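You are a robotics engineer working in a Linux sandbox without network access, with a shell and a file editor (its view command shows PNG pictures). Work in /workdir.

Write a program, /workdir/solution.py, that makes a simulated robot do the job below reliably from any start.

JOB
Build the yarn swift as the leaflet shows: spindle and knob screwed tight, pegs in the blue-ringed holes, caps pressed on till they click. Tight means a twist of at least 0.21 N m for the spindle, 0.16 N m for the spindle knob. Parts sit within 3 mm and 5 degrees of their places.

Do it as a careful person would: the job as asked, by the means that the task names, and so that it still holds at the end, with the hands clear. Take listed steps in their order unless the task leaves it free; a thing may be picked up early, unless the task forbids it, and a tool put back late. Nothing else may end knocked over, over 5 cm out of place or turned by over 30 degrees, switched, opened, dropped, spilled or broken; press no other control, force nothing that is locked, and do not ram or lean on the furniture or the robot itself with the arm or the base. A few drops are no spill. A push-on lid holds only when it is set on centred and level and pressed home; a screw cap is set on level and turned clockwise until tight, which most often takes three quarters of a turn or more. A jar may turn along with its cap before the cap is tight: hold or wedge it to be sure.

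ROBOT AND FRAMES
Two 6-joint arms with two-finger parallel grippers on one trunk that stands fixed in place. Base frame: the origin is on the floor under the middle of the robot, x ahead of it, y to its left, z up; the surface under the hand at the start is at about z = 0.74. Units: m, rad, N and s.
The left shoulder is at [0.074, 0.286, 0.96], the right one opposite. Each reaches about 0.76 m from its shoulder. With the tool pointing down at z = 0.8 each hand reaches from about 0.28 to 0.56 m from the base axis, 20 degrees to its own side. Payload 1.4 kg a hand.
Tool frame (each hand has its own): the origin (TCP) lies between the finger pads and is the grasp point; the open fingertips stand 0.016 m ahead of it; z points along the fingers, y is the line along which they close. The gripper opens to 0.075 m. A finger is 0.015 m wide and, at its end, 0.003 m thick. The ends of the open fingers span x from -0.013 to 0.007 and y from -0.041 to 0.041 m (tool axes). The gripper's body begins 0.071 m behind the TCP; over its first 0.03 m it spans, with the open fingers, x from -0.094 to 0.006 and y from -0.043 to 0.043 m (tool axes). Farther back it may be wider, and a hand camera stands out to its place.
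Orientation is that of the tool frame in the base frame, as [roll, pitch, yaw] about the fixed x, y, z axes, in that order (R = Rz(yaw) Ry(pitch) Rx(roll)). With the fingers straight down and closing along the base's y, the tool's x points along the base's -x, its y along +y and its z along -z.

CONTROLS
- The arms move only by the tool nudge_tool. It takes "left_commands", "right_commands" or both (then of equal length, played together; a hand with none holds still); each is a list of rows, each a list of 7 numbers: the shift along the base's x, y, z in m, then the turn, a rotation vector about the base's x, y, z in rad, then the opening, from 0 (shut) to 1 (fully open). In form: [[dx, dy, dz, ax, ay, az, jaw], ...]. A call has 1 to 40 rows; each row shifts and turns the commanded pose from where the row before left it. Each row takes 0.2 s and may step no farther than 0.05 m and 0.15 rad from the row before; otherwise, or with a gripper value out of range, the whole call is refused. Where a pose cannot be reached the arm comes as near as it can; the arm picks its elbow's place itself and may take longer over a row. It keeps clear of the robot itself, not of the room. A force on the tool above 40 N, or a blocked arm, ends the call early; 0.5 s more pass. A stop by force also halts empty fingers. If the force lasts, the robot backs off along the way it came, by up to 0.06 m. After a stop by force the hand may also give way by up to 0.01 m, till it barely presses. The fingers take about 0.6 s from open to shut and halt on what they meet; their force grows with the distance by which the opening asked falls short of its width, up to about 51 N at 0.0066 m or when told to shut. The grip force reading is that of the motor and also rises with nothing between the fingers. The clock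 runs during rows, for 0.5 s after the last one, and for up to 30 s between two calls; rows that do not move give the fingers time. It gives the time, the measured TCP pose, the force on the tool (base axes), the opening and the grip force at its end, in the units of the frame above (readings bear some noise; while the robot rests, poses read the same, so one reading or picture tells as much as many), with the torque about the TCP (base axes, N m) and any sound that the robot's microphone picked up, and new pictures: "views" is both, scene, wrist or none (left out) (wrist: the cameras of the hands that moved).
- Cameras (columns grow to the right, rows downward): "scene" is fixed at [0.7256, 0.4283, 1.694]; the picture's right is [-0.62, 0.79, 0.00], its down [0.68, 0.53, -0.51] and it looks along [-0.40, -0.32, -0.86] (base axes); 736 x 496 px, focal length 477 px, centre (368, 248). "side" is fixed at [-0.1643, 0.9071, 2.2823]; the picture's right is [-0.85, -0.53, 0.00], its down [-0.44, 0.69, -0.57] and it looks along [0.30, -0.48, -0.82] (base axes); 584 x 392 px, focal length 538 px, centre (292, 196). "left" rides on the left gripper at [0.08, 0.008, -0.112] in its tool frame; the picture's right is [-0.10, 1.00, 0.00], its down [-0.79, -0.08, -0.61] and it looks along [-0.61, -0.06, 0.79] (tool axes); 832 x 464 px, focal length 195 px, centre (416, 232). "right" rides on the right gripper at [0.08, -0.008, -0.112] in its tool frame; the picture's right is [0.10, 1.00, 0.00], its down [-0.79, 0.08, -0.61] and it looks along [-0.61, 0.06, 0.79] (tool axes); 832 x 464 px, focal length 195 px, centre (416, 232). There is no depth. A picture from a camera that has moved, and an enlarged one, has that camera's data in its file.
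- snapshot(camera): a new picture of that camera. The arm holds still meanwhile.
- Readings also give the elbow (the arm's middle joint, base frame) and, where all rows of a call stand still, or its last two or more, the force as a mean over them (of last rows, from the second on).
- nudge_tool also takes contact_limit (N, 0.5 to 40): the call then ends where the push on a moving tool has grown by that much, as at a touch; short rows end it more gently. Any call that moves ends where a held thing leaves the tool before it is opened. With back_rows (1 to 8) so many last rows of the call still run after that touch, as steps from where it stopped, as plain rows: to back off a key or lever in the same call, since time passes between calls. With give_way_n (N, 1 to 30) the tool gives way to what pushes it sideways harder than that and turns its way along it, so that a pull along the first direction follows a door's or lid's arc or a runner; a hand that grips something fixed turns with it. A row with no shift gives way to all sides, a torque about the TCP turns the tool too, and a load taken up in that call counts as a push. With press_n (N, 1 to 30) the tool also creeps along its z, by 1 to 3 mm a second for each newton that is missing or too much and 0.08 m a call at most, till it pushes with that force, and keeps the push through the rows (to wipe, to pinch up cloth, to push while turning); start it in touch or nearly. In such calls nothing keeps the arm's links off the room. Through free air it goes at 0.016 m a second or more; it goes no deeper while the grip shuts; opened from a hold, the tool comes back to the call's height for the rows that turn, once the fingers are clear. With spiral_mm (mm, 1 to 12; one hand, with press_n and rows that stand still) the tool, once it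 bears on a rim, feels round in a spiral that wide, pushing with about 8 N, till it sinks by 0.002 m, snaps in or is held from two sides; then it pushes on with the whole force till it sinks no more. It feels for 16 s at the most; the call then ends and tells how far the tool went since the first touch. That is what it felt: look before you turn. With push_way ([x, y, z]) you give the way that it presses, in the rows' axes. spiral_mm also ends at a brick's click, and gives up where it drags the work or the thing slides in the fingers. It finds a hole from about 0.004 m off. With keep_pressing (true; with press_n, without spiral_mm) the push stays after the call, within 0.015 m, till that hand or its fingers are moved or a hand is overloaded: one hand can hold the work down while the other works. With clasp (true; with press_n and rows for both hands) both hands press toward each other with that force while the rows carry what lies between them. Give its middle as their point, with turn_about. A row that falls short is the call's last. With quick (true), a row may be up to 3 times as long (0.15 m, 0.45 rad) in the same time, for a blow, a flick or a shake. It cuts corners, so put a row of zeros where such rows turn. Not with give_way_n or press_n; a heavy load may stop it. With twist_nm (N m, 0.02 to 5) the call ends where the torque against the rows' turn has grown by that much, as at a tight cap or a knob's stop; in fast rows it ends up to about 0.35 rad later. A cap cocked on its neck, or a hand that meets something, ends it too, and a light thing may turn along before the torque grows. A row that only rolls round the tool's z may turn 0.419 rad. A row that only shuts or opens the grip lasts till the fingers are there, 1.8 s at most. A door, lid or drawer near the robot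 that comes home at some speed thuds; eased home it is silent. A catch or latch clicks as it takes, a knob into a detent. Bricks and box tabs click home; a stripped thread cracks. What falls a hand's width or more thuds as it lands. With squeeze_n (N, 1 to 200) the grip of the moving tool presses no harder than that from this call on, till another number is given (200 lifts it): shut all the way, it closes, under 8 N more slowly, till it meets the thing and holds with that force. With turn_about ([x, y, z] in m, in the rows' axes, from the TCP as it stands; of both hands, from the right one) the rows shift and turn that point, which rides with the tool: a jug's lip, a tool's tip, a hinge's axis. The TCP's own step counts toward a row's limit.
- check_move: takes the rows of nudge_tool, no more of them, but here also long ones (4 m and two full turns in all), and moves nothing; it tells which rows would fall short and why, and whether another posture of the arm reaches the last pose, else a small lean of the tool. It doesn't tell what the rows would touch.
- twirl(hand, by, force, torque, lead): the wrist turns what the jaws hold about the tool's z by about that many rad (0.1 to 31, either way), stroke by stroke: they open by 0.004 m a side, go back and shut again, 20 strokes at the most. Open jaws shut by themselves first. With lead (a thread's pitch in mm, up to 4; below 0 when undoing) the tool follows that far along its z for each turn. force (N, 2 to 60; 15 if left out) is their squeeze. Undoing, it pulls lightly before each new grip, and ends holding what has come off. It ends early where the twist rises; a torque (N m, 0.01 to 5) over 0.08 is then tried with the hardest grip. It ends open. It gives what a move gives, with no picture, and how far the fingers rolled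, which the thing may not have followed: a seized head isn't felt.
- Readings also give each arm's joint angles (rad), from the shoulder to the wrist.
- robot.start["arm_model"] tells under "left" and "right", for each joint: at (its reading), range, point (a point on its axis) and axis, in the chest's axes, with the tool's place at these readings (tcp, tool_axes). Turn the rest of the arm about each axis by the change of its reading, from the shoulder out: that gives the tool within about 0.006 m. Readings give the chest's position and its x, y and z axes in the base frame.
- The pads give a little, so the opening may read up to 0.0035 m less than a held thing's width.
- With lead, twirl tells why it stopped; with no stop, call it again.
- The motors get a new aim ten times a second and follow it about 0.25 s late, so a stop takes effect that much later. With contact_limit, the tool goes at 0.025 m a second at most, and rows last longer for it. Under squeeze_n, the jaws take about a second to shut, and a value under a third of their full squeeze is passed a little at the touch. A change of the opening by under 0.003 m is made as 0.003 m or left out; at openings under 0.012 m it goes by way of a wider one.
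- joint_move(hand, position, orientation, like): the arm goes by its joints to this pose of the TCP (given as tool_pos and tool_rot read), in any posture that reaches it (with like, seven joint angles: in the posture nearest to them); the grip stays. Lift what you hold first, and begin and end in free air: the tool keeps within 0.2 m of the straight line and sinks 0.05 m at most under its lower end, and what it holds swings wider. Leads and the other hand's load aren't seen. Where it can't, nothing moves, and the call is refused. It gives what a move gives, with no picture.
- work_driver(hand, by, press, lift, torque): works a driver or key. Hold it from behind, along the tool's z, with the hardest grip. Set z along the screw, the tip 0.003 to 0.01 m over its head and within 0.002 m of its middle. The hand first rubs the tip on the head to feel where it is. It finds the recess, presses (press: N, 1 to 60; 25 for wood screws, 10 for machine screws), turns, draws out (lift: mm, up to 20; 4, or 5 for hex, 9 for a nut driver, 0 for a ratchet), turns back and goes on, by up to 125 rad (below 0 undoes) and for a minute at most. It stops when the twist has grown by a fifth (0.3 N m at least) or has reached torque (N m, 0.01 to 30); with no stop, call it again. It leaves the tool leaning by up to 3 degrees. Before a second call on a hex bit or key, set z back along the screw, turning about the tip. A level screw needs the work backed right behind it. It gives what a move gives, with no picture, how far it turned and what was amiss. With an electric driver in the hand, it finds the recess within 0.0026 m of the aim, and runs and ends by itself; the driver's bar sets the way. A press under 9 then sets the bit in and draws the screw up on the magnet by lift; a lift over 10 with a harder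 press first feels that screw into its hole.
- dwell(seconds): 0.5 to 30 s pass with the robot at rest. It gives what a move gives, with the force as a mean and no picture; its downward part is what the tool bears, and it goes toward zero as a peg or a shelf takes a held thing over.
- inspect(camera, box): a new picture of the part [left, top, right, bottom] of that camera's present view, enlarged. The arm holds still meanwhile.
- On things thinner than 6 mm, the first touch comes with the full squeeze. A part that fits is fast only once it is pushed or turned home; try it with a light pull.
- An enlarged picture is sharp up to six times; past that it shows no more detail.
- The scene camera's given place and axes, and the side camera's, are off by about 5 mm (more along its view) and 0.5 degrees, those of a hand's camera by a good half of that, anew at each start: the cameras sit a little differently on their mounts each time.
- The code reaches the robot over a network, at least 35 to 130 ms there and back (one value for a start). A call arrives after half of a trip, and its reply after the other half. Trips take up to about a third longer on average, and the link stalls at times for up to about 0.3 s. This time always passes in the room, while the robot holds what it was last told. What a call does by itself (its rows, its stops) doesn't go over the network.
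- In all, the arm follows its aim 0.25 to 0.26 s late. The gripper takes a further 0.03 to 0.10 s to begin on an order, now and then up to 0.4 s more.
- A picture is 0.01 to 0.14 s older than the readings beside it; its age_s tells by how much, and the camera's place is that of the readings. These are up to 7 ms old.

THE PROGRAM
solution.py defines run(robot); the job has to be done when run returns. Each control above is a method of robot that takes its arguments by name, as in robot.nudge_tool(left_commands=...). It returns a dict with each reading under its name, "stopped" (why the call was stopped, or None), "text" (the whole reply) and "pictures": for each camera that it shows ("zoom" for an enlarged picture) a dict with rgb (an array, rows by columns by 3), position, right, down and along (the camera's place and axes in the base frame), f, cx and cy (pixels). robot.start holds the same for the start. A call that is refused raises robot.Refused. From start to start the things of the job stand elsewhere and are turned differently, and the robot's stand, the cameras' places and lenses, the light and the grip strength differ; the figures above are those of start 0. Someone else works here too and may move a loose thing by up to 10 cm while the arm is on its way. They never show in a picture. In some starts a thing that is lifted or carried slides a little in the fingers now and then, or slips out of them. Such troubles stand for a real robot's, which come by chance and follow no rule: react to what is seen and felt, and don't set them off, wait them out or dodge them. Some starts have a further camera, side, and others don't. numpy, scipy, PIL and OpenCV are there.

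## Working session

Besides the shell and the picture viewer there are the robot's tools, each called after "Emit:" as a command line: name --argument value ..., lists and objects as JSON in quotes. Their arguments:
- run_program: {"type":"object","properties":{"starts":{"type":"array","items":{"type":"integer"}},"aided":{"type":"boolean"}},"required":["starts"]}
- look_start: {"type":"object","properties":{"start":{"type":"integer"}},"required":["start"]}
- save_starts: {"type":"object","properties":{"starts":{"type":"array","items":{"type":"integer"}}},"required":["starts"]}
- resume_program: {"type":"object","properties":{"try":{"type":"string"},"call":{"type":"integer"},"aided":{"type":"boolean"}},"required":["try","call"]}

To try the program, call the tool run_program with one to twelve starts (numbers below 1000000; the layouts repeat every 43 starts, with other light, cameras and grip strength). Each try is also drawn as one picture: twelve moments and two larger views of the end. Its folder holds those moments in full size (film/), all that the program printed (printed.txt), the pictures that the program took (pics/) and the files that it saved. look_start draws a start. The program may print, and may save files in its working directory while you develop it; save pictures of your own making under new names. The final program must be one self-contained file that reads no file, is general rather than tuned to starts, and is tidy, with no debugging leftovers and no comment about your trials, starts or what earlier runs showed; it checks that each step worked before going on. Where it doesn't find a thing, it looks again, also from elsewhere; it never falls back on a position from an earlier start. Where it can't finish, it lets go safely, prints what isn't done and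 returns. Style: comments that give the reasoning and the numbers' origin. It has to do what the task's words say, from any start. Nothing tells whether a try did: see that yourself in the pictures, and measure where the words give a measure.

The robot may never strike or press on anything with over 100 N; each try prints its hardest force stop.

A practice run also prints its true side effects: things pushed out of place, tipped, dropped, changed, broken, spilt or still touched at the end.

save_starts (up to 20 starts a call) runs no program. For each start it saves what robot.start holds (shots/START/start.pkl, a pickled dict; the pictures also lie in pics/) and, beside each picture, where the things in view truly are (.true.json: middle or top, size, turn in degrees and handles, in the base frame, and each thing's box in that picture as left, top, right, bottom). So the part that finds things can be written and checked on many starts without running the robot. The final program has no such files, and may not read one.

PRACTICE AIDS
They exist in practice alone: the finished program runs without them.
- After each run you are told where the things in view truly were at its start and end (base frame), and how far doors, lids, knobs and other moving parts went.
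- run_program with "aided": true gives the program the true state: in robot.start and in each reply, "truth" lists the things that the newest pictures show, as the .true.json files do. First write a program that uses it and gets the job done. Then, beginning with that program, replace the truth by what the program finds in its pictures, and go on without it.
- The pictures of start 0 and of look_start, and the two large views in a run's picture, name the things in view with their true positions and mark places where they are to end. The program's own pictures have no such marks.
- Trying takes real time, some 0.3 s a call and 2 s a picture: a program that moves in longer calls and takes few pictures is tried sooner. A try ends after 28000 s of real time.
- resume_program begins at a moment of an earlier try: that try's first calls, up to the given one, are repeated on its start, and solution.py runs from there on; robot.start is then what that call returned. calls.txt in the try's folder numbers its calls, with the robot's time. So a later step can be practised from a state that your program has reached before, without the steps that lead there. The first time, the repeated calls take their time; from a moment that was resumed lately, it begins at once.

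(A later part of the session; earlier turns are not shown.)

```bash
cd /workdir; cat src/a_geometry.py src/b_shapes.py
```

```text
import collections
import functools
import itertools

import cv2
import numpy as np
from scipy.spatial import ConvexHull
from scipy.spatial.transform import Rotation

MM = 0.001
DEG = np.pi / 180
X, Y, Z = np.eye(3)


class Trouble(Exception):
    """A step can't be done."""


class Lost(Exception):
    """The body given with it has left the fingers, or is no longer where it was."""


# ---------------------------------------------------------------- poses (4 x 4 matrices)

def rot(vector):
    return cv2.Rodrigues(np.asarray(vector, float))[0]


def rotvec(R):
    return Rotation.from_matrix(R).as_rotvec()


def unit(v):
    return v / (np.linalg.norm(v, axis=-1, keepdims=True) + 1e-12)


def norm(v):
    return float(np.linalg.norm(v))


def angle(a, b):
    return float(np.arccos(np.clip(unit(a) @ unit(b), -1, 1)))


def wrap(a, period=2 * np.pi):
    return (a + period / 2) % period - period / 2


def swing(a, b):
    """The smallest turn that takes direction a to direction b."""
    return rot(unit(np.cross(a, b)) * angle(a, b))


def pose(p=(0, 0, 0), R=np.eye(3)):
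    T = np.eye(4)
    T[:3, :3], T[:3, 3] = R, p
    return T


def flat(p, yaw=0.0):
    return pose(p, rot(Z * yaw))


def yaw_of(T):
    return float(np.arctan2(T[1, 0], T[0, 0]))


def inv(T):
    return pose(-T[:3, :3].T @ T[:3, 3], T[:3, :3].T)


def apply(T, points):
    return np.asarray(points) @ T[:3, :3].T + T[:3, 3]


def shifted(T, shift):
    return pose(T[:3, 3] + shift, T[:3, :3])


def turned(T, R, about):
    return pose(about + R @ (T[:3, 3] - about), R @ T[:3, :3])


def stepped(T, step):
    """T after a step: a shift, then a turn about T's origin, both in the outer frame's axes."""
    return pose(T[:3, 3] + step[:3], rot(step[3:]) @ T[:3, :3])


def step_between(A, B):
    return np.r_[B[:3, 3] - A[:3, 3], rotvec(B[:3, :3] @ A[:3, :3].T)]


def backed_off(hands, distance):
    """The hands' poses so far back along the most upward way on which their fingers pass what is between them."""
    across, hands = hands[..., :3, 1], hands.copy()
    hands[..., :3, 3] += distance * unit(Z - across * across[..., 2:])
    return hands


def spread(xy, z, tilt, yaw):
    """A pose's covariance from its standard deviations in mm and degrees."""
    return np.diag(np.array([xy * MM, xy * MM, z * MM, tilt * DEG, tilt * DEG, yaw * DEG]) ** 2)


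# ---------------------------------------------------------------- shapes
# All sizes are in mm and were measured in enlarged pictures of the parts.

# Each colour as log brightness against the table's mat, log(red / green) and log(green / blue).
COLOURS = {
    "mat": (0.0, -0.09, 0.2), "pale": (0.05, 0.16, 0.34), "dark": (-0.45, 0.22, 0.21),
    "grey": (0.05, -0.02, 0.02), "black": (-0.8, 0.01, 0.03), "steel": (0.1, 0.01, 0.03),
    "white": (0.33, 0.01, 0.03), "teal": (-0.1, -0.62, 0.01), "hole": (-1.3, 0.2, 0.2),
    "red": (-0.2, 0.53, 0.12), "blue": (-0.04, -0.15, -0.23), "yellow": (0.13, 0.03, 0.44),
    "paper": (0.25, 0.04, 0.09),
}
COLOUR = {name: i for i, name in enumerate(COLOURS)}
PALETTE = np.array(list(COLOURS.values()))


class Solid:
    """A convex piece of one colour: its faces as planes, its edges with the faces that meet there."""

    def __init__(self, corners, colour):
        self.corners = np.asarray(corners, float) * MM
        self.colour = COLOUR.get(colour, -1)
        hull = ConvexHull(self.corners)
        _, first, face = np.unique(hull.equations.round(6) + 0.0, axis=0, return_index=True, return_inverse=True)
        self.planes = hull.equations[first]
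        edges = [(*np.delete(triangle, k), face[i], face[j])
                 for i, triangle in enumerate(hull.simplices)
                 for k, j in enumerate(hull.neighbors[i]) if i < j and face[i] != face[j]]
        a, b, self.face_a, self.face_b = np.array(edges).T
        self.starts, self.ends = self.corners[a], self.corners[b]
        self.sharp = np.sum(self.planes[self.face_a, :3] * self.planes[self.face_b, :3], 1) < np.cos(50 * DEG)
        self.middle = (self.corners.min(0) + self.corners.max(0)) / 2
        self.radius = np.linalg.norm(self.corners - self.middle, axis=1).max()

    def height(self, points):
        """How far the points lie outside each face's plane."""
        return points @ self.planes[:, :3].T + self.planes[:, 3]

    def hit(self, eye, rays):
        """How far along each unit ray the solid begins (inf for a miss), and on which face."""
        rate = rays @ self.planes[:, :3].T
        t = -self.height(eye) / np.where(np.abs(rate) < 1e-9, 1e-9, rate)
        entry = np.where(rate < 0, t, -np.inf)
        near = entry.max(1)
        met = (near > 0) & (near < np.where(rate >= 0, t, np.inf).min(1))
        return np.where(met, near, np.inf), entry.argmax(1)


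def box(xs, ys, zs, colour):
    return Solid(list(itertools.product(xs, ys, zs)), colour)


def lathe(profile, colour, sides=32):
    """A turned piece about z from its (radius, height) profile."""
    turn = np.arange(sides) * 2 * np.pi / sides
    return Solid([(r * np.cos(a), r * np.sin(a), z) for r, z in profile for a in turn], colour)


def rod(radius, z0, z1, colour, sides=32):
    return lathe([(radius, z0), (radius, z1)], colour, sides)


class Shape:
    """Solids, and circles on them: (x, z, radius, +1 if seen from above else -1, inner, outer colour)."""

    def __init__(self, solids, circles=(), is_round=False, weight=0.0):
        self.solids, self.circles, self.is_round, self.weight = solids, circles, is_round, weight
        self.corners = np.vstack([solid.corners for solid in solids])
        self.low, self.high = self.corners.min(0), self.corners.max(0)
        self.middle = (self.low + self.high) / 2
        self.radius = np.linalg.norm(self.corners - self.middle, axis=1).max()

    def points(self):
        """Points on the edges, some 6 mm apart, to test for contact with."""
        points = np.vstack([np.linspace(a, b, int(norm(b - a) / 0.006) + 2)
                            for solid in self.solids for a, b in zip(solid.starts, solid.ends)])
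        points = np.vstack([self.corners, points])
        return points[np.unique(np.round(points / 0.004), axis=0, return_index=True)[1]]

    def filling(self):
        """Points spread evenly through the shape, and their colours."""
        points = np.random.default_rng(0).uniform(self.low, self.high, (20000, 3))
        inside = np.array([(solid.height(points).max(1) < 0) & (solid.colour >= 0) for solid in self.solids])
        chosen = np.flatnonzero(inside.any(0))[:int(np.clip(self.radius / MM * 1.5, 80, 1000))]
        return points[chosen], np.array([solid.colour for solid in self.solids])[inside.argmax(0)[chosen]]

    def bulk(self):
        """The middle of what has the main colour."""
        points, colours = self.filling
        return points[colours == np.bincount(colours).argmax()].mean(0)

    def gap(self, points, enough):
        """The least distance of the points from the shape, up to enough; a little short beside its edges."""
        points = points[np.all((points > self.low - enough) & (points < self.high + enough), 1)]
        return min([enough] + [solid.height(points).max(1).min() for solid in self.solids if len(points)])


def lapped_bar(length, width, height, colour, notch_up, hole=0.0, rings=False, extra=()):
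    """A bar along x, its origin under its middle. The half-lap notch has 0.4 mm of play a side."""
    ys, notch = (-width / 2, width / 2), width / 2 + 0.4
    web = (0, height / 2) if notch_up else (height / 2, height)
    solids = [box((-length / 2, -notch), ys, (0, height), colour), box((notch, length / 2), ys, (0, height), colour),
              box((-notch, notch), ys, web, colour), *extra]
    circles = [(0, web[1], hole, 1, "hole", colour)] if hole else []
    if rings:
        for side, (x, ring) in itertools.product((-1, 1), ((90, "white"), (120, "yellow"), (150, "blue"), (180, "red"))):
            circles += [(side * x, height, 9.6, 1, ring, colour), (side * x, height, 4.4, 1, "hole", ring)]
    return Shape(solids, circles, weight=1.5)


PALE_FOOT = lapped_bar(280, 40, 24, "pale", True, extra=[rod(3.8, 12, 38, "steel", 16)])
DARK_FOOT = lapped_bar(280, 40, 24, "dark", False, hole=4.6)
PALE_ARM = lapped_bar(400, 36, 20, "pale", True, hole=6.6, rings=True)
DARK_ARM = lapped_bar(400, 36, 20, "dark", False, hole=6.6, rings=True)
SPINDLE = Shape([rod(15.7, 0, 18, "black"), lathe([(6, 18), (6, 49.8), (4.8, 51)], "steel", 24),
                 lathe([(3.9, 51), (3.9, 61.8), (2.7, 63)], "steel", 16)], is_round=True)
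BUSH = Shape([rod(22, 0, 12, "white", 48)], [(0, 12, 6.4, 1, "grey", "white")], is_round=True)
KNOB = Shape([rod(11, 0, 8, "black"), lathe([(17.5, 8), (17.5, 21.2), (16.7, 22)], "black")], is_round=True)
PEG = Shape([rod(4, 0, 14, "pale", 16), rod(8, 14, 109, "pale", 24), rod(4, 109, 117, "pale", 16)], is_round=True)
CAP = Shape([lathe([(15, 0), (15, 14), (11, 17.5), (5, 19.6)], "teal")], is_round=True)
RACK = Shape([box((-140, 140), (-100, 100), (0, 8), "grey"), box((90, 130), (-100, 100), (8, 24), "grey")])
RACK_PLATE = 8 * MM
RACK_HOLES = np.array([(110, y, 10) for y in (-75, -25, 25, 75)]) * MM
FULL_RACK = Shape(RACK.solids + [Solid((solid.corners + hole) / MM, "pale") for hole in RACK_HOLES for solid in PEG.solids[1:2]])
REST = Shape([box((-110, 110), (-100, 100), (0, 6), "grey"), box((-98, -82), (-100, 100), (6, 16), "grey"),
              box((82, 98), (-100, 100), (6, 16), "grey")])
TABLE = Shape([box((-386, 386), (-626, 626), (-20, 0), "mat"), box((-398, 398), (-638, 638), (-20, -0.3), "pale")])
LEAFLET = Shape([Solid([(x + back, y, z) for x, z in ((0, 0), (150, 262)) for back in (0, 5) for y in (-210, 210)], "paper"),
                 Solid([(x, y, z) for x, z in ((10, 0), (195, 0), (130, 210)) for y in (-205, 205)], None)])


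# The point between the pads, 7.5 mm short of the fingertips, that is brought onto a part's axis.
PAD = np.array([-1, 0, 7]) * MM


@functools.cache
def hand_shape(opening_mm):
    """Fingers, body and camera in the tool frame. A finger is a wedge: (z, back x, front x, thickness)."""
    cuts = ((14.5, -6, 5, 3), (-13, -26, 6, 7.5), (-45, -46, 7, 23), (-72, -90, 8, 24))
    solids = [Solid([(x, side * (opening_mm / 2 + y), z) for z, back, front, thick in pair
                     for x in (back, front) for y in (0, thick)], "black")
              for side in (-1, 1) for pair in zip(cuts, cuts[1:])]
    return Shape(solids + [box((-94, 7), (-46, 46), (-90, -66), "black"), box((-77, -11), (-33, 33), (-200, -90), None),
                           box((66, 94), (-21, 21), (-128, -100), None), box((-11, 80), (-15, 15), (-160, -115), None)])


# The arm's links and the robot's stand, a little larger than they look; check_move gave the stand's extent.
LINK_SHAPES = [Shape([rod(radius, -30, length + 30, None, 8)]) for radius, length in ((45, 264), (52, 252), (55, 74))]
STAND = Shape([box((-150, 168), (-460, 460), (-190, -103), None), box((-60, 50), (-60, 60), (-103, 500), None),
               *(box((10, 110), (y - 50, y + 50), (-103, 40), None) for y in (-300, 300))])
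```

```bash
cd /workdir; cat src/c_vision.py
```

```text
# ---------------------------------------------------------------- pictures and model fitting

class Body:
    """A rigid thing and its pose in its parent's frame (the base frame if there is none).

    cov tells how sure that pose is, and play how far it may have changed by the next look.
    A part that is built in has the goal that it fills.
    """

    def __init__(self, name, shape=None, T=None, parent=None, cov=None):
        self.name, self.shape, self.parent = name, shape, parent
        self.local = np.eye(4) if T is None else T
        self.cov = self.play = cov
        self.goal = None

    @property
    def T(self):
        return self.local if self.parent is None else self.parent.T @ self.local

    @property
    def p(self):
        return self.T[:3, 3]

    @property
    def axis(self):
        return self.T[:3, 2]

    @property
    def middle(self):
        return apply(self.T, self.shape.middle)

    def put(self, T, cov=None):
        self.local = T if self.parent is None else inv(self.parent.T) @ T
        self.cov = self.cov if cov is None else cov

    def attach(self, parent):
        T, self.parent = self.T, parent
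        self.put(T)

    def rides_on(self, other):
        return self is other or (self.parent is not None and self.parent.rides_on(other))


class Picture:
    """A picture, the body of its camera (x right, y down, z along the view) and the robot's bodies in its way."""

    def __init__(self, data, camera, robot):
        self.rgb = np.array(data["rgb"], np.float32)
        # In bright light pale wood's red is cut off at 255; it is put back as 1.17 times its green.
        red, green, blue = np.moveaxis(self.rgb, -1, 0)
        np.maximum(red, 1.17 * green, out=red, where=(red > 248) & (blue < 0.83 * green))
        self.camera, self.robot = camera, robot
        self.f, self.centre = data["f"], np.array([data["cx"], data["cy"]])
        self.size = np.array(self.rgb.shape[1::-1])

    def keep(self):
        """Part the picture from its camera, so that it stays good when the hand moves on."""
        old = self.camera
        self.camera = Body("still", T=old.T, cov=old.cov)
        self.robot = [Body(body.name, body.shape, body.local, body.parent and self.camera) for body in self.robot]
        return self

    def project(self, points):
        seen = apply(inv(self.camera.T), points)
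        return self.centre + self.f * seen[..., :2] / np.maximum(seen[..., 2:], 1e-4)

    def rays(self, pixels):
        ahead = (np.asarray(pixels, float) - self.centre) / self.f
        return unit(np.concatenate([ahead, np.ones_like(ahead[..., :1])], -1)) @ self.camera.T[:3, :3].T

    def on_plane(self, pixels, z):
        rays, eye = self.rays(pixels), self.camera.p
        return eye + rays * (z - eye[2]) / np.minimum(rays[..., 2:], -1e-3)

    def holds(self, pixels, margin=2):
        return np.all((pixels > margin) & (pixels < self.size - margin), -1)

    def sample(self, pixels):
        grid = (pixels - 0.5).astype(np.float32)
        return cv2.remap(self.rgb, grid[..., 0], grid[..., 1], cv2.INTER_LINEAR, borderMode=cv2.BORDER_REPLICATE)


def tones_of(rgb):
    """Colours as in COLOURS. The 10 added levels keep dark grain from counting."""
    r, g, b = np.moveaxis(np.log(rgb + 10), -1, 0)
    return np.stack([(r + g + b) / 3, r - g, g - b], -1)


def camera_pose(data):
    axes = np.array([data["right"], data["down"], data["along"]]).T
    return pose(data["position"], Rotation.from_matrix(axes).as_matrix())


def trace(bodies, eye, rays):
    """What each ray meets first: distance, body and solid (by index), colour (each -1 for none), face normal."""
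    distance, normal = np.full(len(rays), np.inf), np.zeros((len(rays), 3))
    owner, piece, colour = np.full((3, len(rays)), -1)
    for index, body in enumerate(bodies):
        T = body.T
        start, ways = apply(inv(T), eye), rays @ T[:3, :3]
        for number, solid in enumerate(body.shape.solids):
            to = solid.middle - start
            near = np.flatnonzero((to @ to - np.maximum(ways @ to, 0) ** 2 < solid.radius ** 2)
                                  | (to @ to < solid.radius ** 2))
            if len(near):
                t, face = solid.hit(start, ways[near])
                first = t < distance[near]
                near = near[first]
                distance[near], owner[near], piece[near], colour[near] = t[first], index, number, solid.colour
                normal[near] = solid.planes[face[first], :3] @ T[:3, :3].T
    return distance, owner, piece, colour, normal


def edge_points(shape, eye, spacing):
    """Points along the edges that face an eye: place, direction, and (solid, -1, -1) or a circle's (-1, colours)."""
    points, ways, kinds = [], [], []
    for number, solid in enumerate(shape.solids):
        facing = solid.height(eye) > 0
        a, b = facing[solid.face_a], facing[solid.face_b]
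        shown = np.flatnonzero((a != b) | (a & solid.sharp))
        if not len(shown):
            continue
        spans = solid.ends[shown] - solid.starts[shown]
        lengths = np.linalg.norm(spans, axis=1)
        ends = np.cumsum(lengths)
        at = np.arange(spacing / 2, ends[-1], spacing)
        edge = np.searchsorted(ends, at)
        points.append(solid.ends[shown][edge] - spans[edge] * ((ends[edge] - at) / lengths[edge])[:, None])
        ways.append(unit(spans[edge]))
        kinds.append(np.tile([number, -1, -1], (len(at), 1)))
    for x, z, radius, side, inner, outer in shape.circles:
        if (eye[2] - z * MM) * side > 0:
            turn = np.linspace(0, 2 * np.pi, max(8, int(2 * np.pi * radius * MM / spacing)), endpoint=False)
            out = np.c_[np.cos(turn), np.sin(turn), 0 * turn]
            points.append((np.array([x, 0, z]) + radius * out) * MM)
            ways.append(np.cross(Z * side, out))
            kinds.append(np.tile([-1, COLOUR[inner], COLOUR[outer]], (len(turn), 1)))
    return np.vstack(points), np.vstack(ways), np.vstack(kinds)


class Edges:
    """The edges of one body that a picture should show, and where along their normals they are found."""

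    def __init__(self, picture, body, bodies):
        self.picture, self.body = picture, body
        T, eye = body.T, picture.camera.p
        size = body.shape.radius
        spacing = max(3 * norm(body.middle - eye) / picture.f, size / 25 if size < 0.1 else size / 50)
        local, ways, kinds = edge_points(body.shape, apply(inv(T), eye), spacing)
        points = apply(T, local)
        pixels = picture.project(points)
        along = picture.project(points + 0.1 * MM * ways @ T[:3, :3].T) - pixels
        keep = picture.holds(pixels, 5) & ((points - eye) @ picture.camera.axis > 0.02)
        local, points, pixels, kinds = local[keep], points[keep], pixels[keep], kinds[keep]
        normals = unit(along[keep])[:, ::-1] * [-1, 1]
        distance = np.linalg.norm(points - eye, axis=1)
        scale = picture.f / ((points - eye) @ picture.camera.axis)

        # A ray on either side of an edge tells what lies there, and whether something hides the edge.
        aside = normals * np.maximum(1.0, 0.5 * MM * scale)[:, None]
        both = trace(bodies + picture.robot, eye, picture.rays(np.vstack([pixels - aside, pixels + aside])))
        depth, owner, piece, colour, face = (np.stack(np.split(value, 2), 1) for value in both)
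        own, circle = owner == bodies.index(body), kinds[:, 0] < 0
        itself = own & ((piece == kinds[:, :1]) | circle[:, None])
        beyond = depth - distance[:, None]
        hidden = (~itself & (beyond < -2 * MM)).any(1) | (circle & (beyond < -5 * MM).any(1))
        seamless = ((colour[:, 0] == colour[:, 1]) & (np.abs(beyond) < 5 * MM).all(1)
                    & (np.sum(face[:, 0] * face[:, 1], 1) > 0.8))
        keep = ~hidden & np.where(circle, own.all(1), itself.any(1) & ~seamless)
        colour = np.where(circle[:, None], kinds[:, 1:], colour)
        keep &= (colour >= 0).all(1)
        self.local, self.normals, self.colours, self.scale = local[keep], normals[keep], colour[keep], scale[keep]
        self.crease = self.colours[:, 0] == self.colours[:, 1]
        self.found, self.weight = pixels[keep], np.zeros(keep.sum())

    def search(self, reach):
        """Take the best step between the two expected colours within reach (m) of each edge point."""
        if not len(self.local):
            return
        picture = self.picture
        pixels = picture.project(apply(self.body.T, self.local))
        limit = np.clip(reach * self.scale, 2.5, 60)
        stride = np.maximum(0.7, limit / 16)[:, None]
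        offsets = np.arange(-22, 23) * stride
        line = pixels[:, None] + offsets[..., None] * self.normals[:, None]
        beside = self.normals[:, None, ::-1] * [-1, 1] * np.maximum(1.0, 0.3 * MM * self.scale)[:, None, None]
        tones = tones_of(np.mean([picture.sample(line + k * beside) for k in (-1, 0, 1)], 0))
        before = (tones[:, 1:-7] + tones[:, 2:-6]) / 2
        after = (tones[:, 6:-2] + tones[:, 7:-1]) / 2
        offsets = offsets[:, 4:-4]

        # Shade changes brightness much and hue little, so hue counts threefold.
        weights = np.array([1, 3, 3])
        step = (after - before) * weights
        slope = np.sum((tones[:, 5:-3] - tones[:, 3:-5]) * weights * unit(step), -1)
        expected = PALETTE[self.colours][:, None]
        leeway = 0.06 + 0.3 * np.abs(expected[..., 1:])
        misfit = np.sum(((np.stack([before, after], 2)[..., 1:] - expected[..., 1:]) / leeway) ** 2, (2, 3))
        misfit += ((step[..., 0] - expected[..., 1, 0] + expected[..., 0, 0]) / 0.5) ** 2
        strength = np.linalg.norm(step, axis=-1)
        score = strength ** 2 / (strength ** 2 + 0.15 ** 2) / (1 + misfit / 6) ** 2
        peak = (slope >= np.roll(slope, 1, 1)) & (slope >= np.roll(slope, -1, 1)) & (slope > 0.04)
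        score *= peak & (np.abs(offsets) <= limit[:, None]) & picture.holds(line[:, 4:-4], 3)
        best = np.argmax(score * np.sqrt(np.minimum(slope, 0.6).clip(0)) * np.exp(-0.7 * (offsets / limit[:, None]) ** 2), 1)
        best = best.clip(1, offsets.shape[1] - 2)
        rows = np.arange(len(best))
        low, top, high = (slope[rows, best + k] for k in (-1, 0, 1))
        between = np.clip(0.5 * (low - high) / np.minimum(low - 2 * top + high, -1e-6), -0.5, 0.5)
        self.found = pixels + self.normals * (offsets[rows, best] + between * stride[:, 0])[:, None]
        self.weight = score[rows, best] * np.where(self.crease, 0.5, 1.0)

    def misses(self):
        """How far each edge lies from where it was found (m, across the view), and how that grows as it moves."""
        picture = self.picture
        points = apply(self.body.T, self.local)
        camera = picture.camera.T
        seen = apply(inv(camera), points)
        pixels = picture.centre + picture.f * seen[:, :2] / seen[:, 2:]
        slant = -np.sum(self.normals * seen[:, :2], 1) / seen[:, 2]
        rate = np.c_[self.normals, slant] @ camera[:3, :3].T
        return points, np.sum((pixels - self.found) * self.normals, 1) / self.scale, rate

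    def matched(self):
        """For each edge between two colours, whether it was found where the model has it."""
        tolerance = 0.5 * MM + 0.8 / self.scale
        return ((np.abs(self.misses()[1]) < tolerance) & (self.weight > 0.1))[~self.crease]


def fit(pictures, fitted, free, bodies, reaches):
    """Move the free bodies (parts, hands, cameras) till the fitted ones' edges lie on the pictures' edges.

    Each free body is held to its former pose by its covariance, which is then replaced by the new one.
    The search narrows through the given reaches (mm). Returns each fitted body's matched share and count.
    """
    former = [body.T if body.parent is None else body.local for body in free]
    priors = [np.linalg.inv(body.cov) for body in free]
    for reach in reaches:
        seen = [Edges(picture, body, bodies) for picture in pictures for body in fitted]
        seen = [edges for edges in seen if len(edges.local)]
        for edges in seen:
            edges.search(reach * MM)
        for width in (0.6, 0.35, 0.25):
            H, g = np.zeros((6 * len(free),) * 2), np.zeros(6 * len(free))
            for edges in seen:
                points, miss, rate = edges.misses()
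                # An edge is good to 0.3 px and 0.15 mm; beyond some 30 points of a body, errors are shared.
                noise = np.hypot(0.3 / edges.scale, 0.15 * MM)
                scatter = np.maximum(noise, 0.25 * reach * MM)
                weight = edges.weight / (1 + (miss / np.maximum(2 * noise, width * reach * MM)) ** 2) ** 2
                weight /= scatter ** 2 * max(1, len(miss) / 30)
                J = np.zeros((len(miss), 6 * len(free)))
                for i, body in enumerate(free):
                    sign = int(edges.body.rides_on(body)) - int(edges.picture.camera.rides_on(body))
                    if sign:
                        axes = np.eye(3) if body.parent is None else body.parent.T[:3, :3]
                        J[:, 6 * i:6 * i + 6] = sign * np.c_[rate @ axes, np.cross(points - body.p, rate) @ axes]
                H += J.T @ (J * weight[:, None])
                g += J.T @ (weight * miss)
            for i, body in enumerate(free):
                block = slice(6 * i, 6 * i + 6)
                H[block, block] += priors[i]
                g[block] += priors[i] @ step_between(former[i], body.local)
                if body.shape is not None and body.shape.is_round:
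                    H[6 * i + 3:6 * i + 6, 6 * i + 3:6 * i + 6] += 1e4 * np.outer(body.local[:3, 2], body.local[:3, 2])
            cov = np.linalg.inv(H)
            for body, step in zip(free, (-cov @ g).reshape(-1, 6)):
                body.local = stepped(body.local, step)
    for i, body in enumerate(free):
        body.cov = cov[6 * i:6 * i + 6, 6 * i:6 * i + 6]
    matches = {body: np.concatenate([edges.matched() for edges in seen if edges.body is body] + [[]]) for body in fitted}
    return {body: (match.mean() if len(match) else 0.0, len(match)) for body, match in matches.items()}
```

```bash
cd /workdir; cat src/d_kinematics.py src/e_arm.py src/g_bench.py
```

```text
# ---------------------------------------------------------------- kinematics
# Lengths (m) and ranges are those of robot.start["arm_model"]. The joints, from the shoulder out:
# swing about z, three bends in the arm's plane, a sideways tilt, and the roll.

SHOULDER = np.array([0.02, 0, 0])
LINKS = np.array([0.264, 0.2523, 0.074])
ELBOW_KINK = 0.2403
WRIST_TO_TCP = np.array([0.0443, 0, 0.1667])
LOWEST = np.array([-2.58, -1.535, 0.035, -1.535, -1.535, -2.059])
HIGHEST = np.array([2.58, 2.059, 3.054, 1.535, 1.535, 2.059])
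DOWN = np.diag([-1.0, 1.0, -1.0])


def skeleton(q):
    """Shoulder, elbow, wrist bend and wrist, in the frame of the arm's foot."""
    leans = np.array([q[1], q[1] + q[2] - ELBOW_KINK, q[1] + q[2] + q[3]])
    links = LINKS[:, None] * np.c_[np.sin(leans), np.zeros(3), np.cos(leans)]
    return np.cumsum(np.vstack([SHOULDER, links]), 0) @ rot(Z * q[0]).T


def forward(q):
    R = rot(Z * q[0]) @ rot(Y * (q[1] + q[2] + q[3])) @ rot(X * q[4]) @ rot(Z * q[5])
    return pose(skeleton(q)[-1] + R @ WRIST_TO_TCP, R)


def inverse(T):
    """The elbow-up joint angles for a TCP pose, or for an array of poses; one too far away gives a straight arm."""
    x, y, z = np.moveaxis(T[..., :3, 3] - T[..., :3, :3] @ WRIST_TO_TCP, -1, 0)
    heading = np.arctan2(y, x)
    cos, sin = np.cos(heading)[..., None], np.sin(heading)[..., None]
    ahead, aside = cos * T[..., 0, :3] + sin * T[..., 1, :3], cos * T[..., 1, :3] - sin * T[..., 0, :3]
    pitch = np.arctan2(ahead[..., 2], T[..., 2, 2]) % (2 * np.pi)
    out, up = np.hypot(x, y) - SHOULDER[0] - LINKS[2] * np.sin(pitch), z - LINKS[2] * np.cos(pitch)
    bend = np.arccos(np.clip((out ** 2 + up ** 2 - LINKS[0] ** 2 - LINKS[1] ** 2) / (2 * LINKS[0] * LINKS[1]), -1, 1))
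    lean = np.arctan2(out, up) - np.arctan2(LINKS[1] * np.sin(bend), LINKS[0] + LINKS[1] * np.cos(bend))
    elbow = bend + ELBOW_KINK
    return np.stack([heading, lean, elbow, pitch - lean - elbow, -np.arcsin(np.clip(aside[..., 2], -1, 1)),
                     np.arctan2(aside[..., 0], aside[..., 1])], -1)


def slack(q):
    """How far (rad) the joints are from their limits and the elbow from straight, where it lifts badly."""
    return np.minimum(np.minimum(q - LOWEST, HIGHEST - q).min(-1), q[..., 2] - ELBOW_KINK - 0.35)


# ---------------------------------------------------------------- an arm, and where it truly is

# The ways in which an arm differs from its readings, as slices of one error vector: each joint's
# zero, the pose of the arm's foot, the camera on its mount, each joint's backlash, and what is left
# over at one resting place. A Kalman filter learns them from every picture of the hand's camera.
ZEROS, FOOT, MOUNT, BACKLASH, PASSING = (slice(i, i + 6) for i in range(0, 30, 6))
ERROR_SPREAD = np.r_[np.array([1.5, 1.5, 1.5, 3, 2, 3]) * DEG, [10 * MM] * 3, [1 * DEG] * 3,
                     [1.5 * MM] * 3, [0.3 * DEG] * 3, [0.1 * DEG] * 6, [0.07 * DEG] * 6]
# Each joint is a spring (N m / rad) with dry friction, which stops it this far short of its aim.
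# Both follow from how far the readings trail the command, in free air and against the table.
STIFFNESS = np.array([80, 80, 80, 10, 10, 10])
FRICTION = np.array([0.18, 0.5, 0.38, 0.32, 0.4, 0.28]) * DEG
FULL_OPENING = 0.075


class Arm:
    def __init__(self, robot, side):
        self.robot, self.side = robot, side
        start = robot.start
        self.chest = pose(start["chest position"], np.array(start["chest axes"]).T)
        self.foot = self.chest @ pose([0.06, 0.3 if side == "left" else -0.3, 0])
        self.mirror = np.ones(6) if side == "left" else np.array([-1, 1, 1, 1, -1, -1])
        self.error, self.doubt = np.zeros(30), np.diag(ERROR_SPREAD ** 2)
        self.q = self.read_joints(start)
        self.mount = inv(self.foot @ forward(self.q)) @ camera_pose(start["pictures"][side])
        self.aim, self.way, self.opening = self.q.copy(), np.zeros(6), FULL_OPENING
        self.camera = Body(side + " camera")
        self.hand = Body(side + " hand", parent=self.camera)
        self.held, self.sounds = None, ""
        self.take_in(start)

    # ---- readings

    def read_joints(self, reply):
        turn = Rotation.from_euler("xyz", reply[self.side + "_tool_rot"]).as_matrix()
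        return inverse(inv(self.foot) @ pose(reply[self.side + "_tool_pos"], turn))

    def take_in(self, reply):
        q = self.read_joints(reply)
        moved, self.q, self.reply = q - self.q, q, reply
        self.way = np.clip(self.way + moved / (0.15 * DEG), -1, 1)
        keep = np.ones(30)
        keep[PASSING] = np.exp(-np.abs(moved) / (1.5 * DEG))
        self.error *= keep
        self.doubt = self.doubt * np.outer(keep, keep) + np.diag((1 - keep ** 2) * ERROR_SPREAD ** 2)
        self.doubt[ZEROS, ZEROS] += np.eye(6) * (0.05 * DEG) ** 2 * norm(moved)
        self.width = reply[self.side + "_grip_width"]
        self.sounds += "".join(line for line in reply["text"].splitlines() if line.startswith("heard"))
        self.hand.shape = hand_shape(round(self.width / MM))
        self.place_bodies()

    def true_tcp(self, q, error=None):
        error = self.error if error is None else error
        return stepped(self.foot, error[FOOT]) @ forward(q + error[ZEROS] - error[BACKLASH] * self.way + error[PASSING])

    def true_camera(self, error):
        return self.true_tcp(self.q, error) @ stepped(self.mount, error[MOUNT])

    def place_bodies(self):
        T = self.true_camera(self.error)
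        self.rates = np.array([step_between(T, self.true_camera(self.error + 1e-5 * e)) for e in np.eye(30)]).T / 1e-5
        self.camera.put(T, self.rates @ self.doubt @ self.rates.T + spread(0.1, 0.1, 0.02, 0.02))
        self.hand.put(self.true_tcp(self.q))
        self.expected = T, self.camera.cov

    def learn(self):
        """Take over what a fit has made of the camera's pose."""
        T, cov = self.expected
        gain = self.doubt @ self.rates.T @ np.linalg.inv(cov)
        self.error = self.error + gain @ step_between(T, self.camera.T)
        self.doubt = self.doubt - gain @ (cov - self.camera.cov) @ gain.T
        self.place_bodies()

    def joints_for(self, T):
        """The readings at which the TCP is truly at T."""
        error = self.error
        return inverse(inv(stepped(self.foot, error[FOOT])) @ T) - error[ZEROS] + error[BACKLASH] * self.way - error[PASSING]

    @property
    def grasp(self):
        """The hand's pose in the frame of what it holds."""
        return inv(self.held.T) @ self.hand.T

    def outline(self, q, opening=None):
        """The hand, wrist, forearm and upper arm as bodies, at these readings."""
        hand = Body("hand", hand_shape(round((self.width if opening is None else opening) / MM)), self.true_tcp(q))
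        joints = apply(stepped(self.foot, self.error[FOOT]), skeleton(q + self.error[ZEROS]))
        links = [Body("link", shape, pose(a, swing(Z, b - a))) for shape, a, b in zip(LINK_SHAPES, joints, joints[1:])]
        return [hand, *links[::-1]]

    # ---- moving

    def spring(self, q, force, point, torque=np.zeros(3)):
        """How far the aim must lie past q to exert this force, at this point of the tool frame, and torque."""
        T = forward(q) @ pose(point)
        rates = np.array([step_between(T, forward(q + 1e-5 * e) @ pose(point)) for e in np.eye(6)]) / 1e-5
        return rates @ np.r_[force, torque] / STIFFNESS

    def sag(self, q):
        if self.held is None:
            return np.zeros(6)
        return self.spring(q, Z * self.held.shape.weight, apply(inv(self.grasp), self.held.shape.middle))

    def send(self, aims):
        """Take the commanded pose through these joint angles, one row for each."""
        for first in range(0, len(aims), 40):
            poses = [self.foot @ forward(q) for q in [self.aim, *aims[first:first + 40]]]
            rows = [[*map(float, step_between(a, b)), self.opening / FULL_OPENING] for a, b in zip(poses, poses[1:])]
            try:
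                self.take_in(self.robot.nudge_tool(**{self.side + "_commands": rows}))
            except self.robot.Refused as refusal:
                raise Trouble(f"a move was refused: {refusal}") from None
            self.aim = self.q if self.reply["stopped"] else aims[first:first + 40][-1]
            if self.held and self.width < 0.005:
                raise Lost(self.held)
            if self.reply["stopped"]:
                raise Trouble(f"the {self.side} arm was stopped: {self.reply['stopped']}")

    def run(self, path, pace):
        """Take the aim through a path of joint angles, in rows of up to 0.04 m and 0.13 rad at full pace."""
        aims = [self.aim]
        for q in path:
            start = aims[-1]
            poses = [forward(start + (q - start) * share) for share in np.linspace(0, 1, 7)]
            steps = [step_between(a, b) for a, b in zip(poses, poses[1:])]
            count = int(6 * max(max(norm(step[:3]) / 0.04, norm(step[3:]) / 0.13) for step in steps) / pace) + 1
            aims += [start + (q - start) * (i + 1) / count for i in range(count)]
        self.send(aims[1:])

    def steer(self, path, pace=1.0, press=None):
        """Take the readings through a path: each joint is aimed past its goal by its sag and friction.

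        With press, it is aimed farther still, so that the held part bears down with so many newtons.
        """
        aims, last = [], self.q
        lag = np.clip(self.aim - self.q - self.sag(self.q), -FRICTION, FRICTION)
        for q in path:
            share = np.clip((q - last) / (0.15 * DEG), -1, 1)
            lag = lag + np.abs(share) * (np.sign(share) * FRICTION - lag)
            aims.append(q + self.sag(q) + lag + (self.spring(q, -Z * press, self.working_point) if press else 0))
            last = q
        self.run(aims, pace)
        if press is None:
            # What is still amiss in free air shows where the command really stands; sticking scatters by 0.15 degrees.
            amiss = self.q - last
            self.aim = self.aim + 0.7 * amiss - 0.6 * amiss.clip(-0.15 * DEG, 0.15 * DEG)

    @property
    def working_point(self):
        return inv(self.grasp)[:3, 3] if self.held else np.zeros(3)

    def line(self, T, pace=0.5, press=None):
        """Move the TCP straight to its true pose T."""
        step = step_between(self.hand.T, T)
        count = int(max(norm(step[:3]) / 0.02, norm(step[3:]) / 0.1)) + 1
        path = [self.joints_for(stepped(self.hand.T, step * (i + 1) / count)) for i in range(count)]
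        self.steer(path, pace, press)

    def rise(self, height):
        """Lift what is held, or draw the fingers off, by as much of this height as the arm reaches."""
        for share in (1, 0.7, 0.4):
            T = shifted(self.hand.T, Z * height * share) if self.held else backed_off(self.hand.T, height * share)
            if slack(self.joints_for(T)) > -0.02:
                return self.line(T)

    def jaws(self, opening):
        self.opening = float(np.clip(opening, 0, FULL_OPENING))
        self.send([self.aim] * 2)


# ---------------------------------------------------------------- looking and moving about the table

def clearance(movers, obstacle, enough):
    """The least distance between the movers and an obstacle, up to enough."""
    for mover in movers:
        if norm(mover.middle - obstacle.middle) - mover.shape.radius - obstacle.shape.radius < enough:
            T = inv(obstacle.T) @ mover.T
            enough = obstacle.shape.gap(apply(T, mover.shape.points), enough)
            enough = mover.shape.gap(apply(inv(T), obstacle.shape.points), enough) if enough > 0 else enough
    return enough


def room(movers, obstacles, enough):
    for obstacle in obstacles:
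        enough = clearance(movers, obstacle, enough)
        if enough <= 0:
            break
    return enough


class Bench:
    """The arms and all that is known of the things on the table."""

    def __init__(self, robot):
        self.robot = robot
        self.left, self.right = self.arms = Arm(robot, "left"), Arm(robot, "right")
        self.stand = Body("stand", STAND, self.left.chest)
        self.cameras = {name: Body(name, T=camera_pose(data), cov=spread(6, 6, 0.6, 0.6))
                        for name, data in robot.start["pictures"].items()} | {arm.side: arm.camera for arm in self.arms}
        self.things = []
        self.random = np.random.default_rng(0)

    def other(self, arm):
        return self.left if arm is self.right else self.right

    def picture(self, name, box=None):
        """A new picture from a hand's camera or a fixed one, whole or of an enlarged part."""
        if box is None:
            data = self.robot.snapshot(camera=name)["pictures"][name]
        else:
            data = self.robot.inspect(camera=name, box=box)["pictures"]["zoom"]
        robot = [self.stand]
        for arm in self.arms:
            robot += arm.outline(arm.q)[:3] if arm.side == name else arm.outline(arm.q)
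            if arm.side == name:
                robot[-3].attach(arm.camera)
        return Picture(data, self.cameras[name], robot)

    def obstacles(self, arm, but=()):
        return [body for body in self.things if not any(body.rides_on(gone) for gone in (arm.camera, *but))] + [self.stand]

    def zoom(self, name, wide, points, margin):
        """An enlarged picture of the points and a margin (m) round them, or None if they are out of view."""
        pixels = wide.project(points)
        border = margin * wide.f / max(0.05, (np.mean(points, 0) - wide.camera.p) @ wide.camera.axis)
        low, high = pixels.min(0) - border, pixels.max(0) + border
        half = wide.size / 2 * np.clip(np.max((high - low) / wide.size), 1 / 6, 1)
        centre = np.clip((low + high) / 2, half, wide.size - half)
        return self.picture(name, [int(v) for v in (*(centre - half), *(centre + half))]) if wide.holds((low + high) / 2) else None

    def share(self, matches, body):
        """The matched share of a body and what is fixed to it; 1 if too little of them is in view to tell."""
        shares, counts = np.array([match for thing, match in matches.items()
                                   if thing is body or (thing.parent is body and thing.play is None)]).T
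        return shares @ counts / counts.sum() if counts.sum() > (10 if body.shape.is_round else 40) else 1.0

    def reseat(self, arm, pictures, body):
        """Try the ways in which a body may have gone far: pivoting or sliding in the fingers, or spinning on the spindle."""
        if body is arm.held:
            turns = range(-90, 91, 15) if body.shape.is_round else range(-24, 25, 8)
            slides = [0] if body.shape.radius < 0.05 else [-0.02, 0, 0.02]
            starts = [turned(body.T @ pose((Z if body.shape.is_round else X) * slide), rot(arm.hand.T[:3, 1] * turn * DEG), apply(arm.hand.T, PAD))
                      for turn in turns for slide in slides]
            cov = 2 * body.play
        elif body.shape is PALE_ARM:
            starts, cov = [body.T @ pose(R=rot(Z * turn * DEG)) for turn in range(-90, 90, 9)], spread(0.3, 0.3, 0.5, 5)
        else:
            return
        fitted, trials = [thing for thing in self.things if thing.rides_on(body)], []
        for T in starts:
            body.put(T, cov)
            matches = fit(pictures, fitted, [body], self.things, (12, 6, 3, 1.5))
            trials.append((sum((share - 0.4) * count for share, count in matches.values()), body.local))
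        body.local = max(trials, key=lambda trial: trial[0])[1]

    def look(self, arm, at, points):
        """Measure the hand's true pose and these bodies' poses in one fit, with the points enlarged.

        Where a body matches badly, the search is widened. Returns each body's matched share.
        """
        pictures = [self.picture(arm.side)]
        pictures += filter(None, [self.zoom(arm.side, pictures[0], np.atleast_2d(points), 0.03)])
        former, poor = [body.local for body in at], []
        for reaches in ((6, 3, 1.5, 0.8), (20, 12, 6, 3, 1.5, 0.8)):
            arm.place_bodies()
            for body, local in zip(at, former):
                body.local = local
            for body in at:
                if body in poor:
                    self.reseat(arm, pictures, body)
                body.cov = body.play
            matches = fit(pictures, self.things, [arm.camera, *at], self.things, reaches)
            shares = {body: self.share(matches, body) for body in at}
            poor = [body for body in at if shares[body] < (0.7 if body is arm.held else 0.55)]
            shot(pictures, self.things, self.things, "look")  #dbg
            print(" ".join(f"{b.name} {shares[b]:.2f}/{matches[b][1]}" for b in at if shares[b] < 0.7 or b is arm.held), end=" ")  #dbg
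            if not poor:
                break
        arm.learn()
        return shares

    def travel(self, arm, goal):
        """Bring the arm to these readings by a way that keeps it and its load 15 mm from all else, or 5 mm at a pinch."""
        obstacles = self.obstacles(arm) + self.other(arm).outline(self.other(arm).q)
        load = [(body.shape, inv(arm.hand.T) @ body.T) for body in self.things if body.rides_on(arm.camera)]
        levers = np.array([0.55, 0.55, 0.45, 0.3, 0.25, 0.25 if load else 0.13])

        def room_at(q, enough):
            movers = arm.outline(q)[:3]
            return room(movers + [Body("load", shape, movers[0].T @ T) for shape, T in load], obstacles, enough)

        def raised(q, height):
            # Where straight up is out of reach, the whole arm is lifted about its shoulder.
            above = np.clip(arm.joints_for(shifted(arm.true_tcp(q), Z * height)), LOWEST + 0.1, HIGHEST - 0.1)
            return above if slack(above) > 0 else q - np.eye(6)[1] * height / levers[1]

        def detours():
            yield []
            for height in (0.03, 0.06, 0.1, 0.15):
                yield [raised(arm.q, height), raised(goal, height)]
            yield [raised(arm.q, 0.06), PARKED * arm.mirror, raised(goal, 0.06)]
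            for _ in range(100):
                heights = self.random.uniform(0, 0.15, 3)
                between = arm.q + (goal - arm.q) * self.random.uniform(0, 1, 6) + self.random.normal(0, 0.2, 6)
                yield [raised(arm.q, heights[0]), raised(between, heights[1]), raised(goal, heights[2])]

        # Where the way begins or ends close to something, the margin starts from there and grows after 4 cm.
        ends = [(q, room_at(q, 0.015) - 2 * MM) for q in (arm.q, goal)]
        for margin, growth in ((0.015, 0.15), (0.009, 0.08), (0.005, 0.03)):
            for vias in detours():
                path = [arm.q, *vias, goal]
                steps = np.vstack([np.linspace(a, b, int(norm((b - a) * levers) / 0.015) + 2) for a, b in zip(path, path[1:])])
                margins = np.min([gap + growth * (np.linalg.norm((steps - q) * levers, axis=1) - 0.04).clip(0) for q, gap in ends], 0)
                if all(slack(q) > -0.04 for q in vias) and all(
                        room_at(steps[i], 0.016) >= min(margins[i], margin) for i in self.random.permutation(len(steps))):
                    arm.steer(path[1:], 0.8 if load else 1.0)
                    return
        raise Trouble(f"no free way for the {arm.side} arm")
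```

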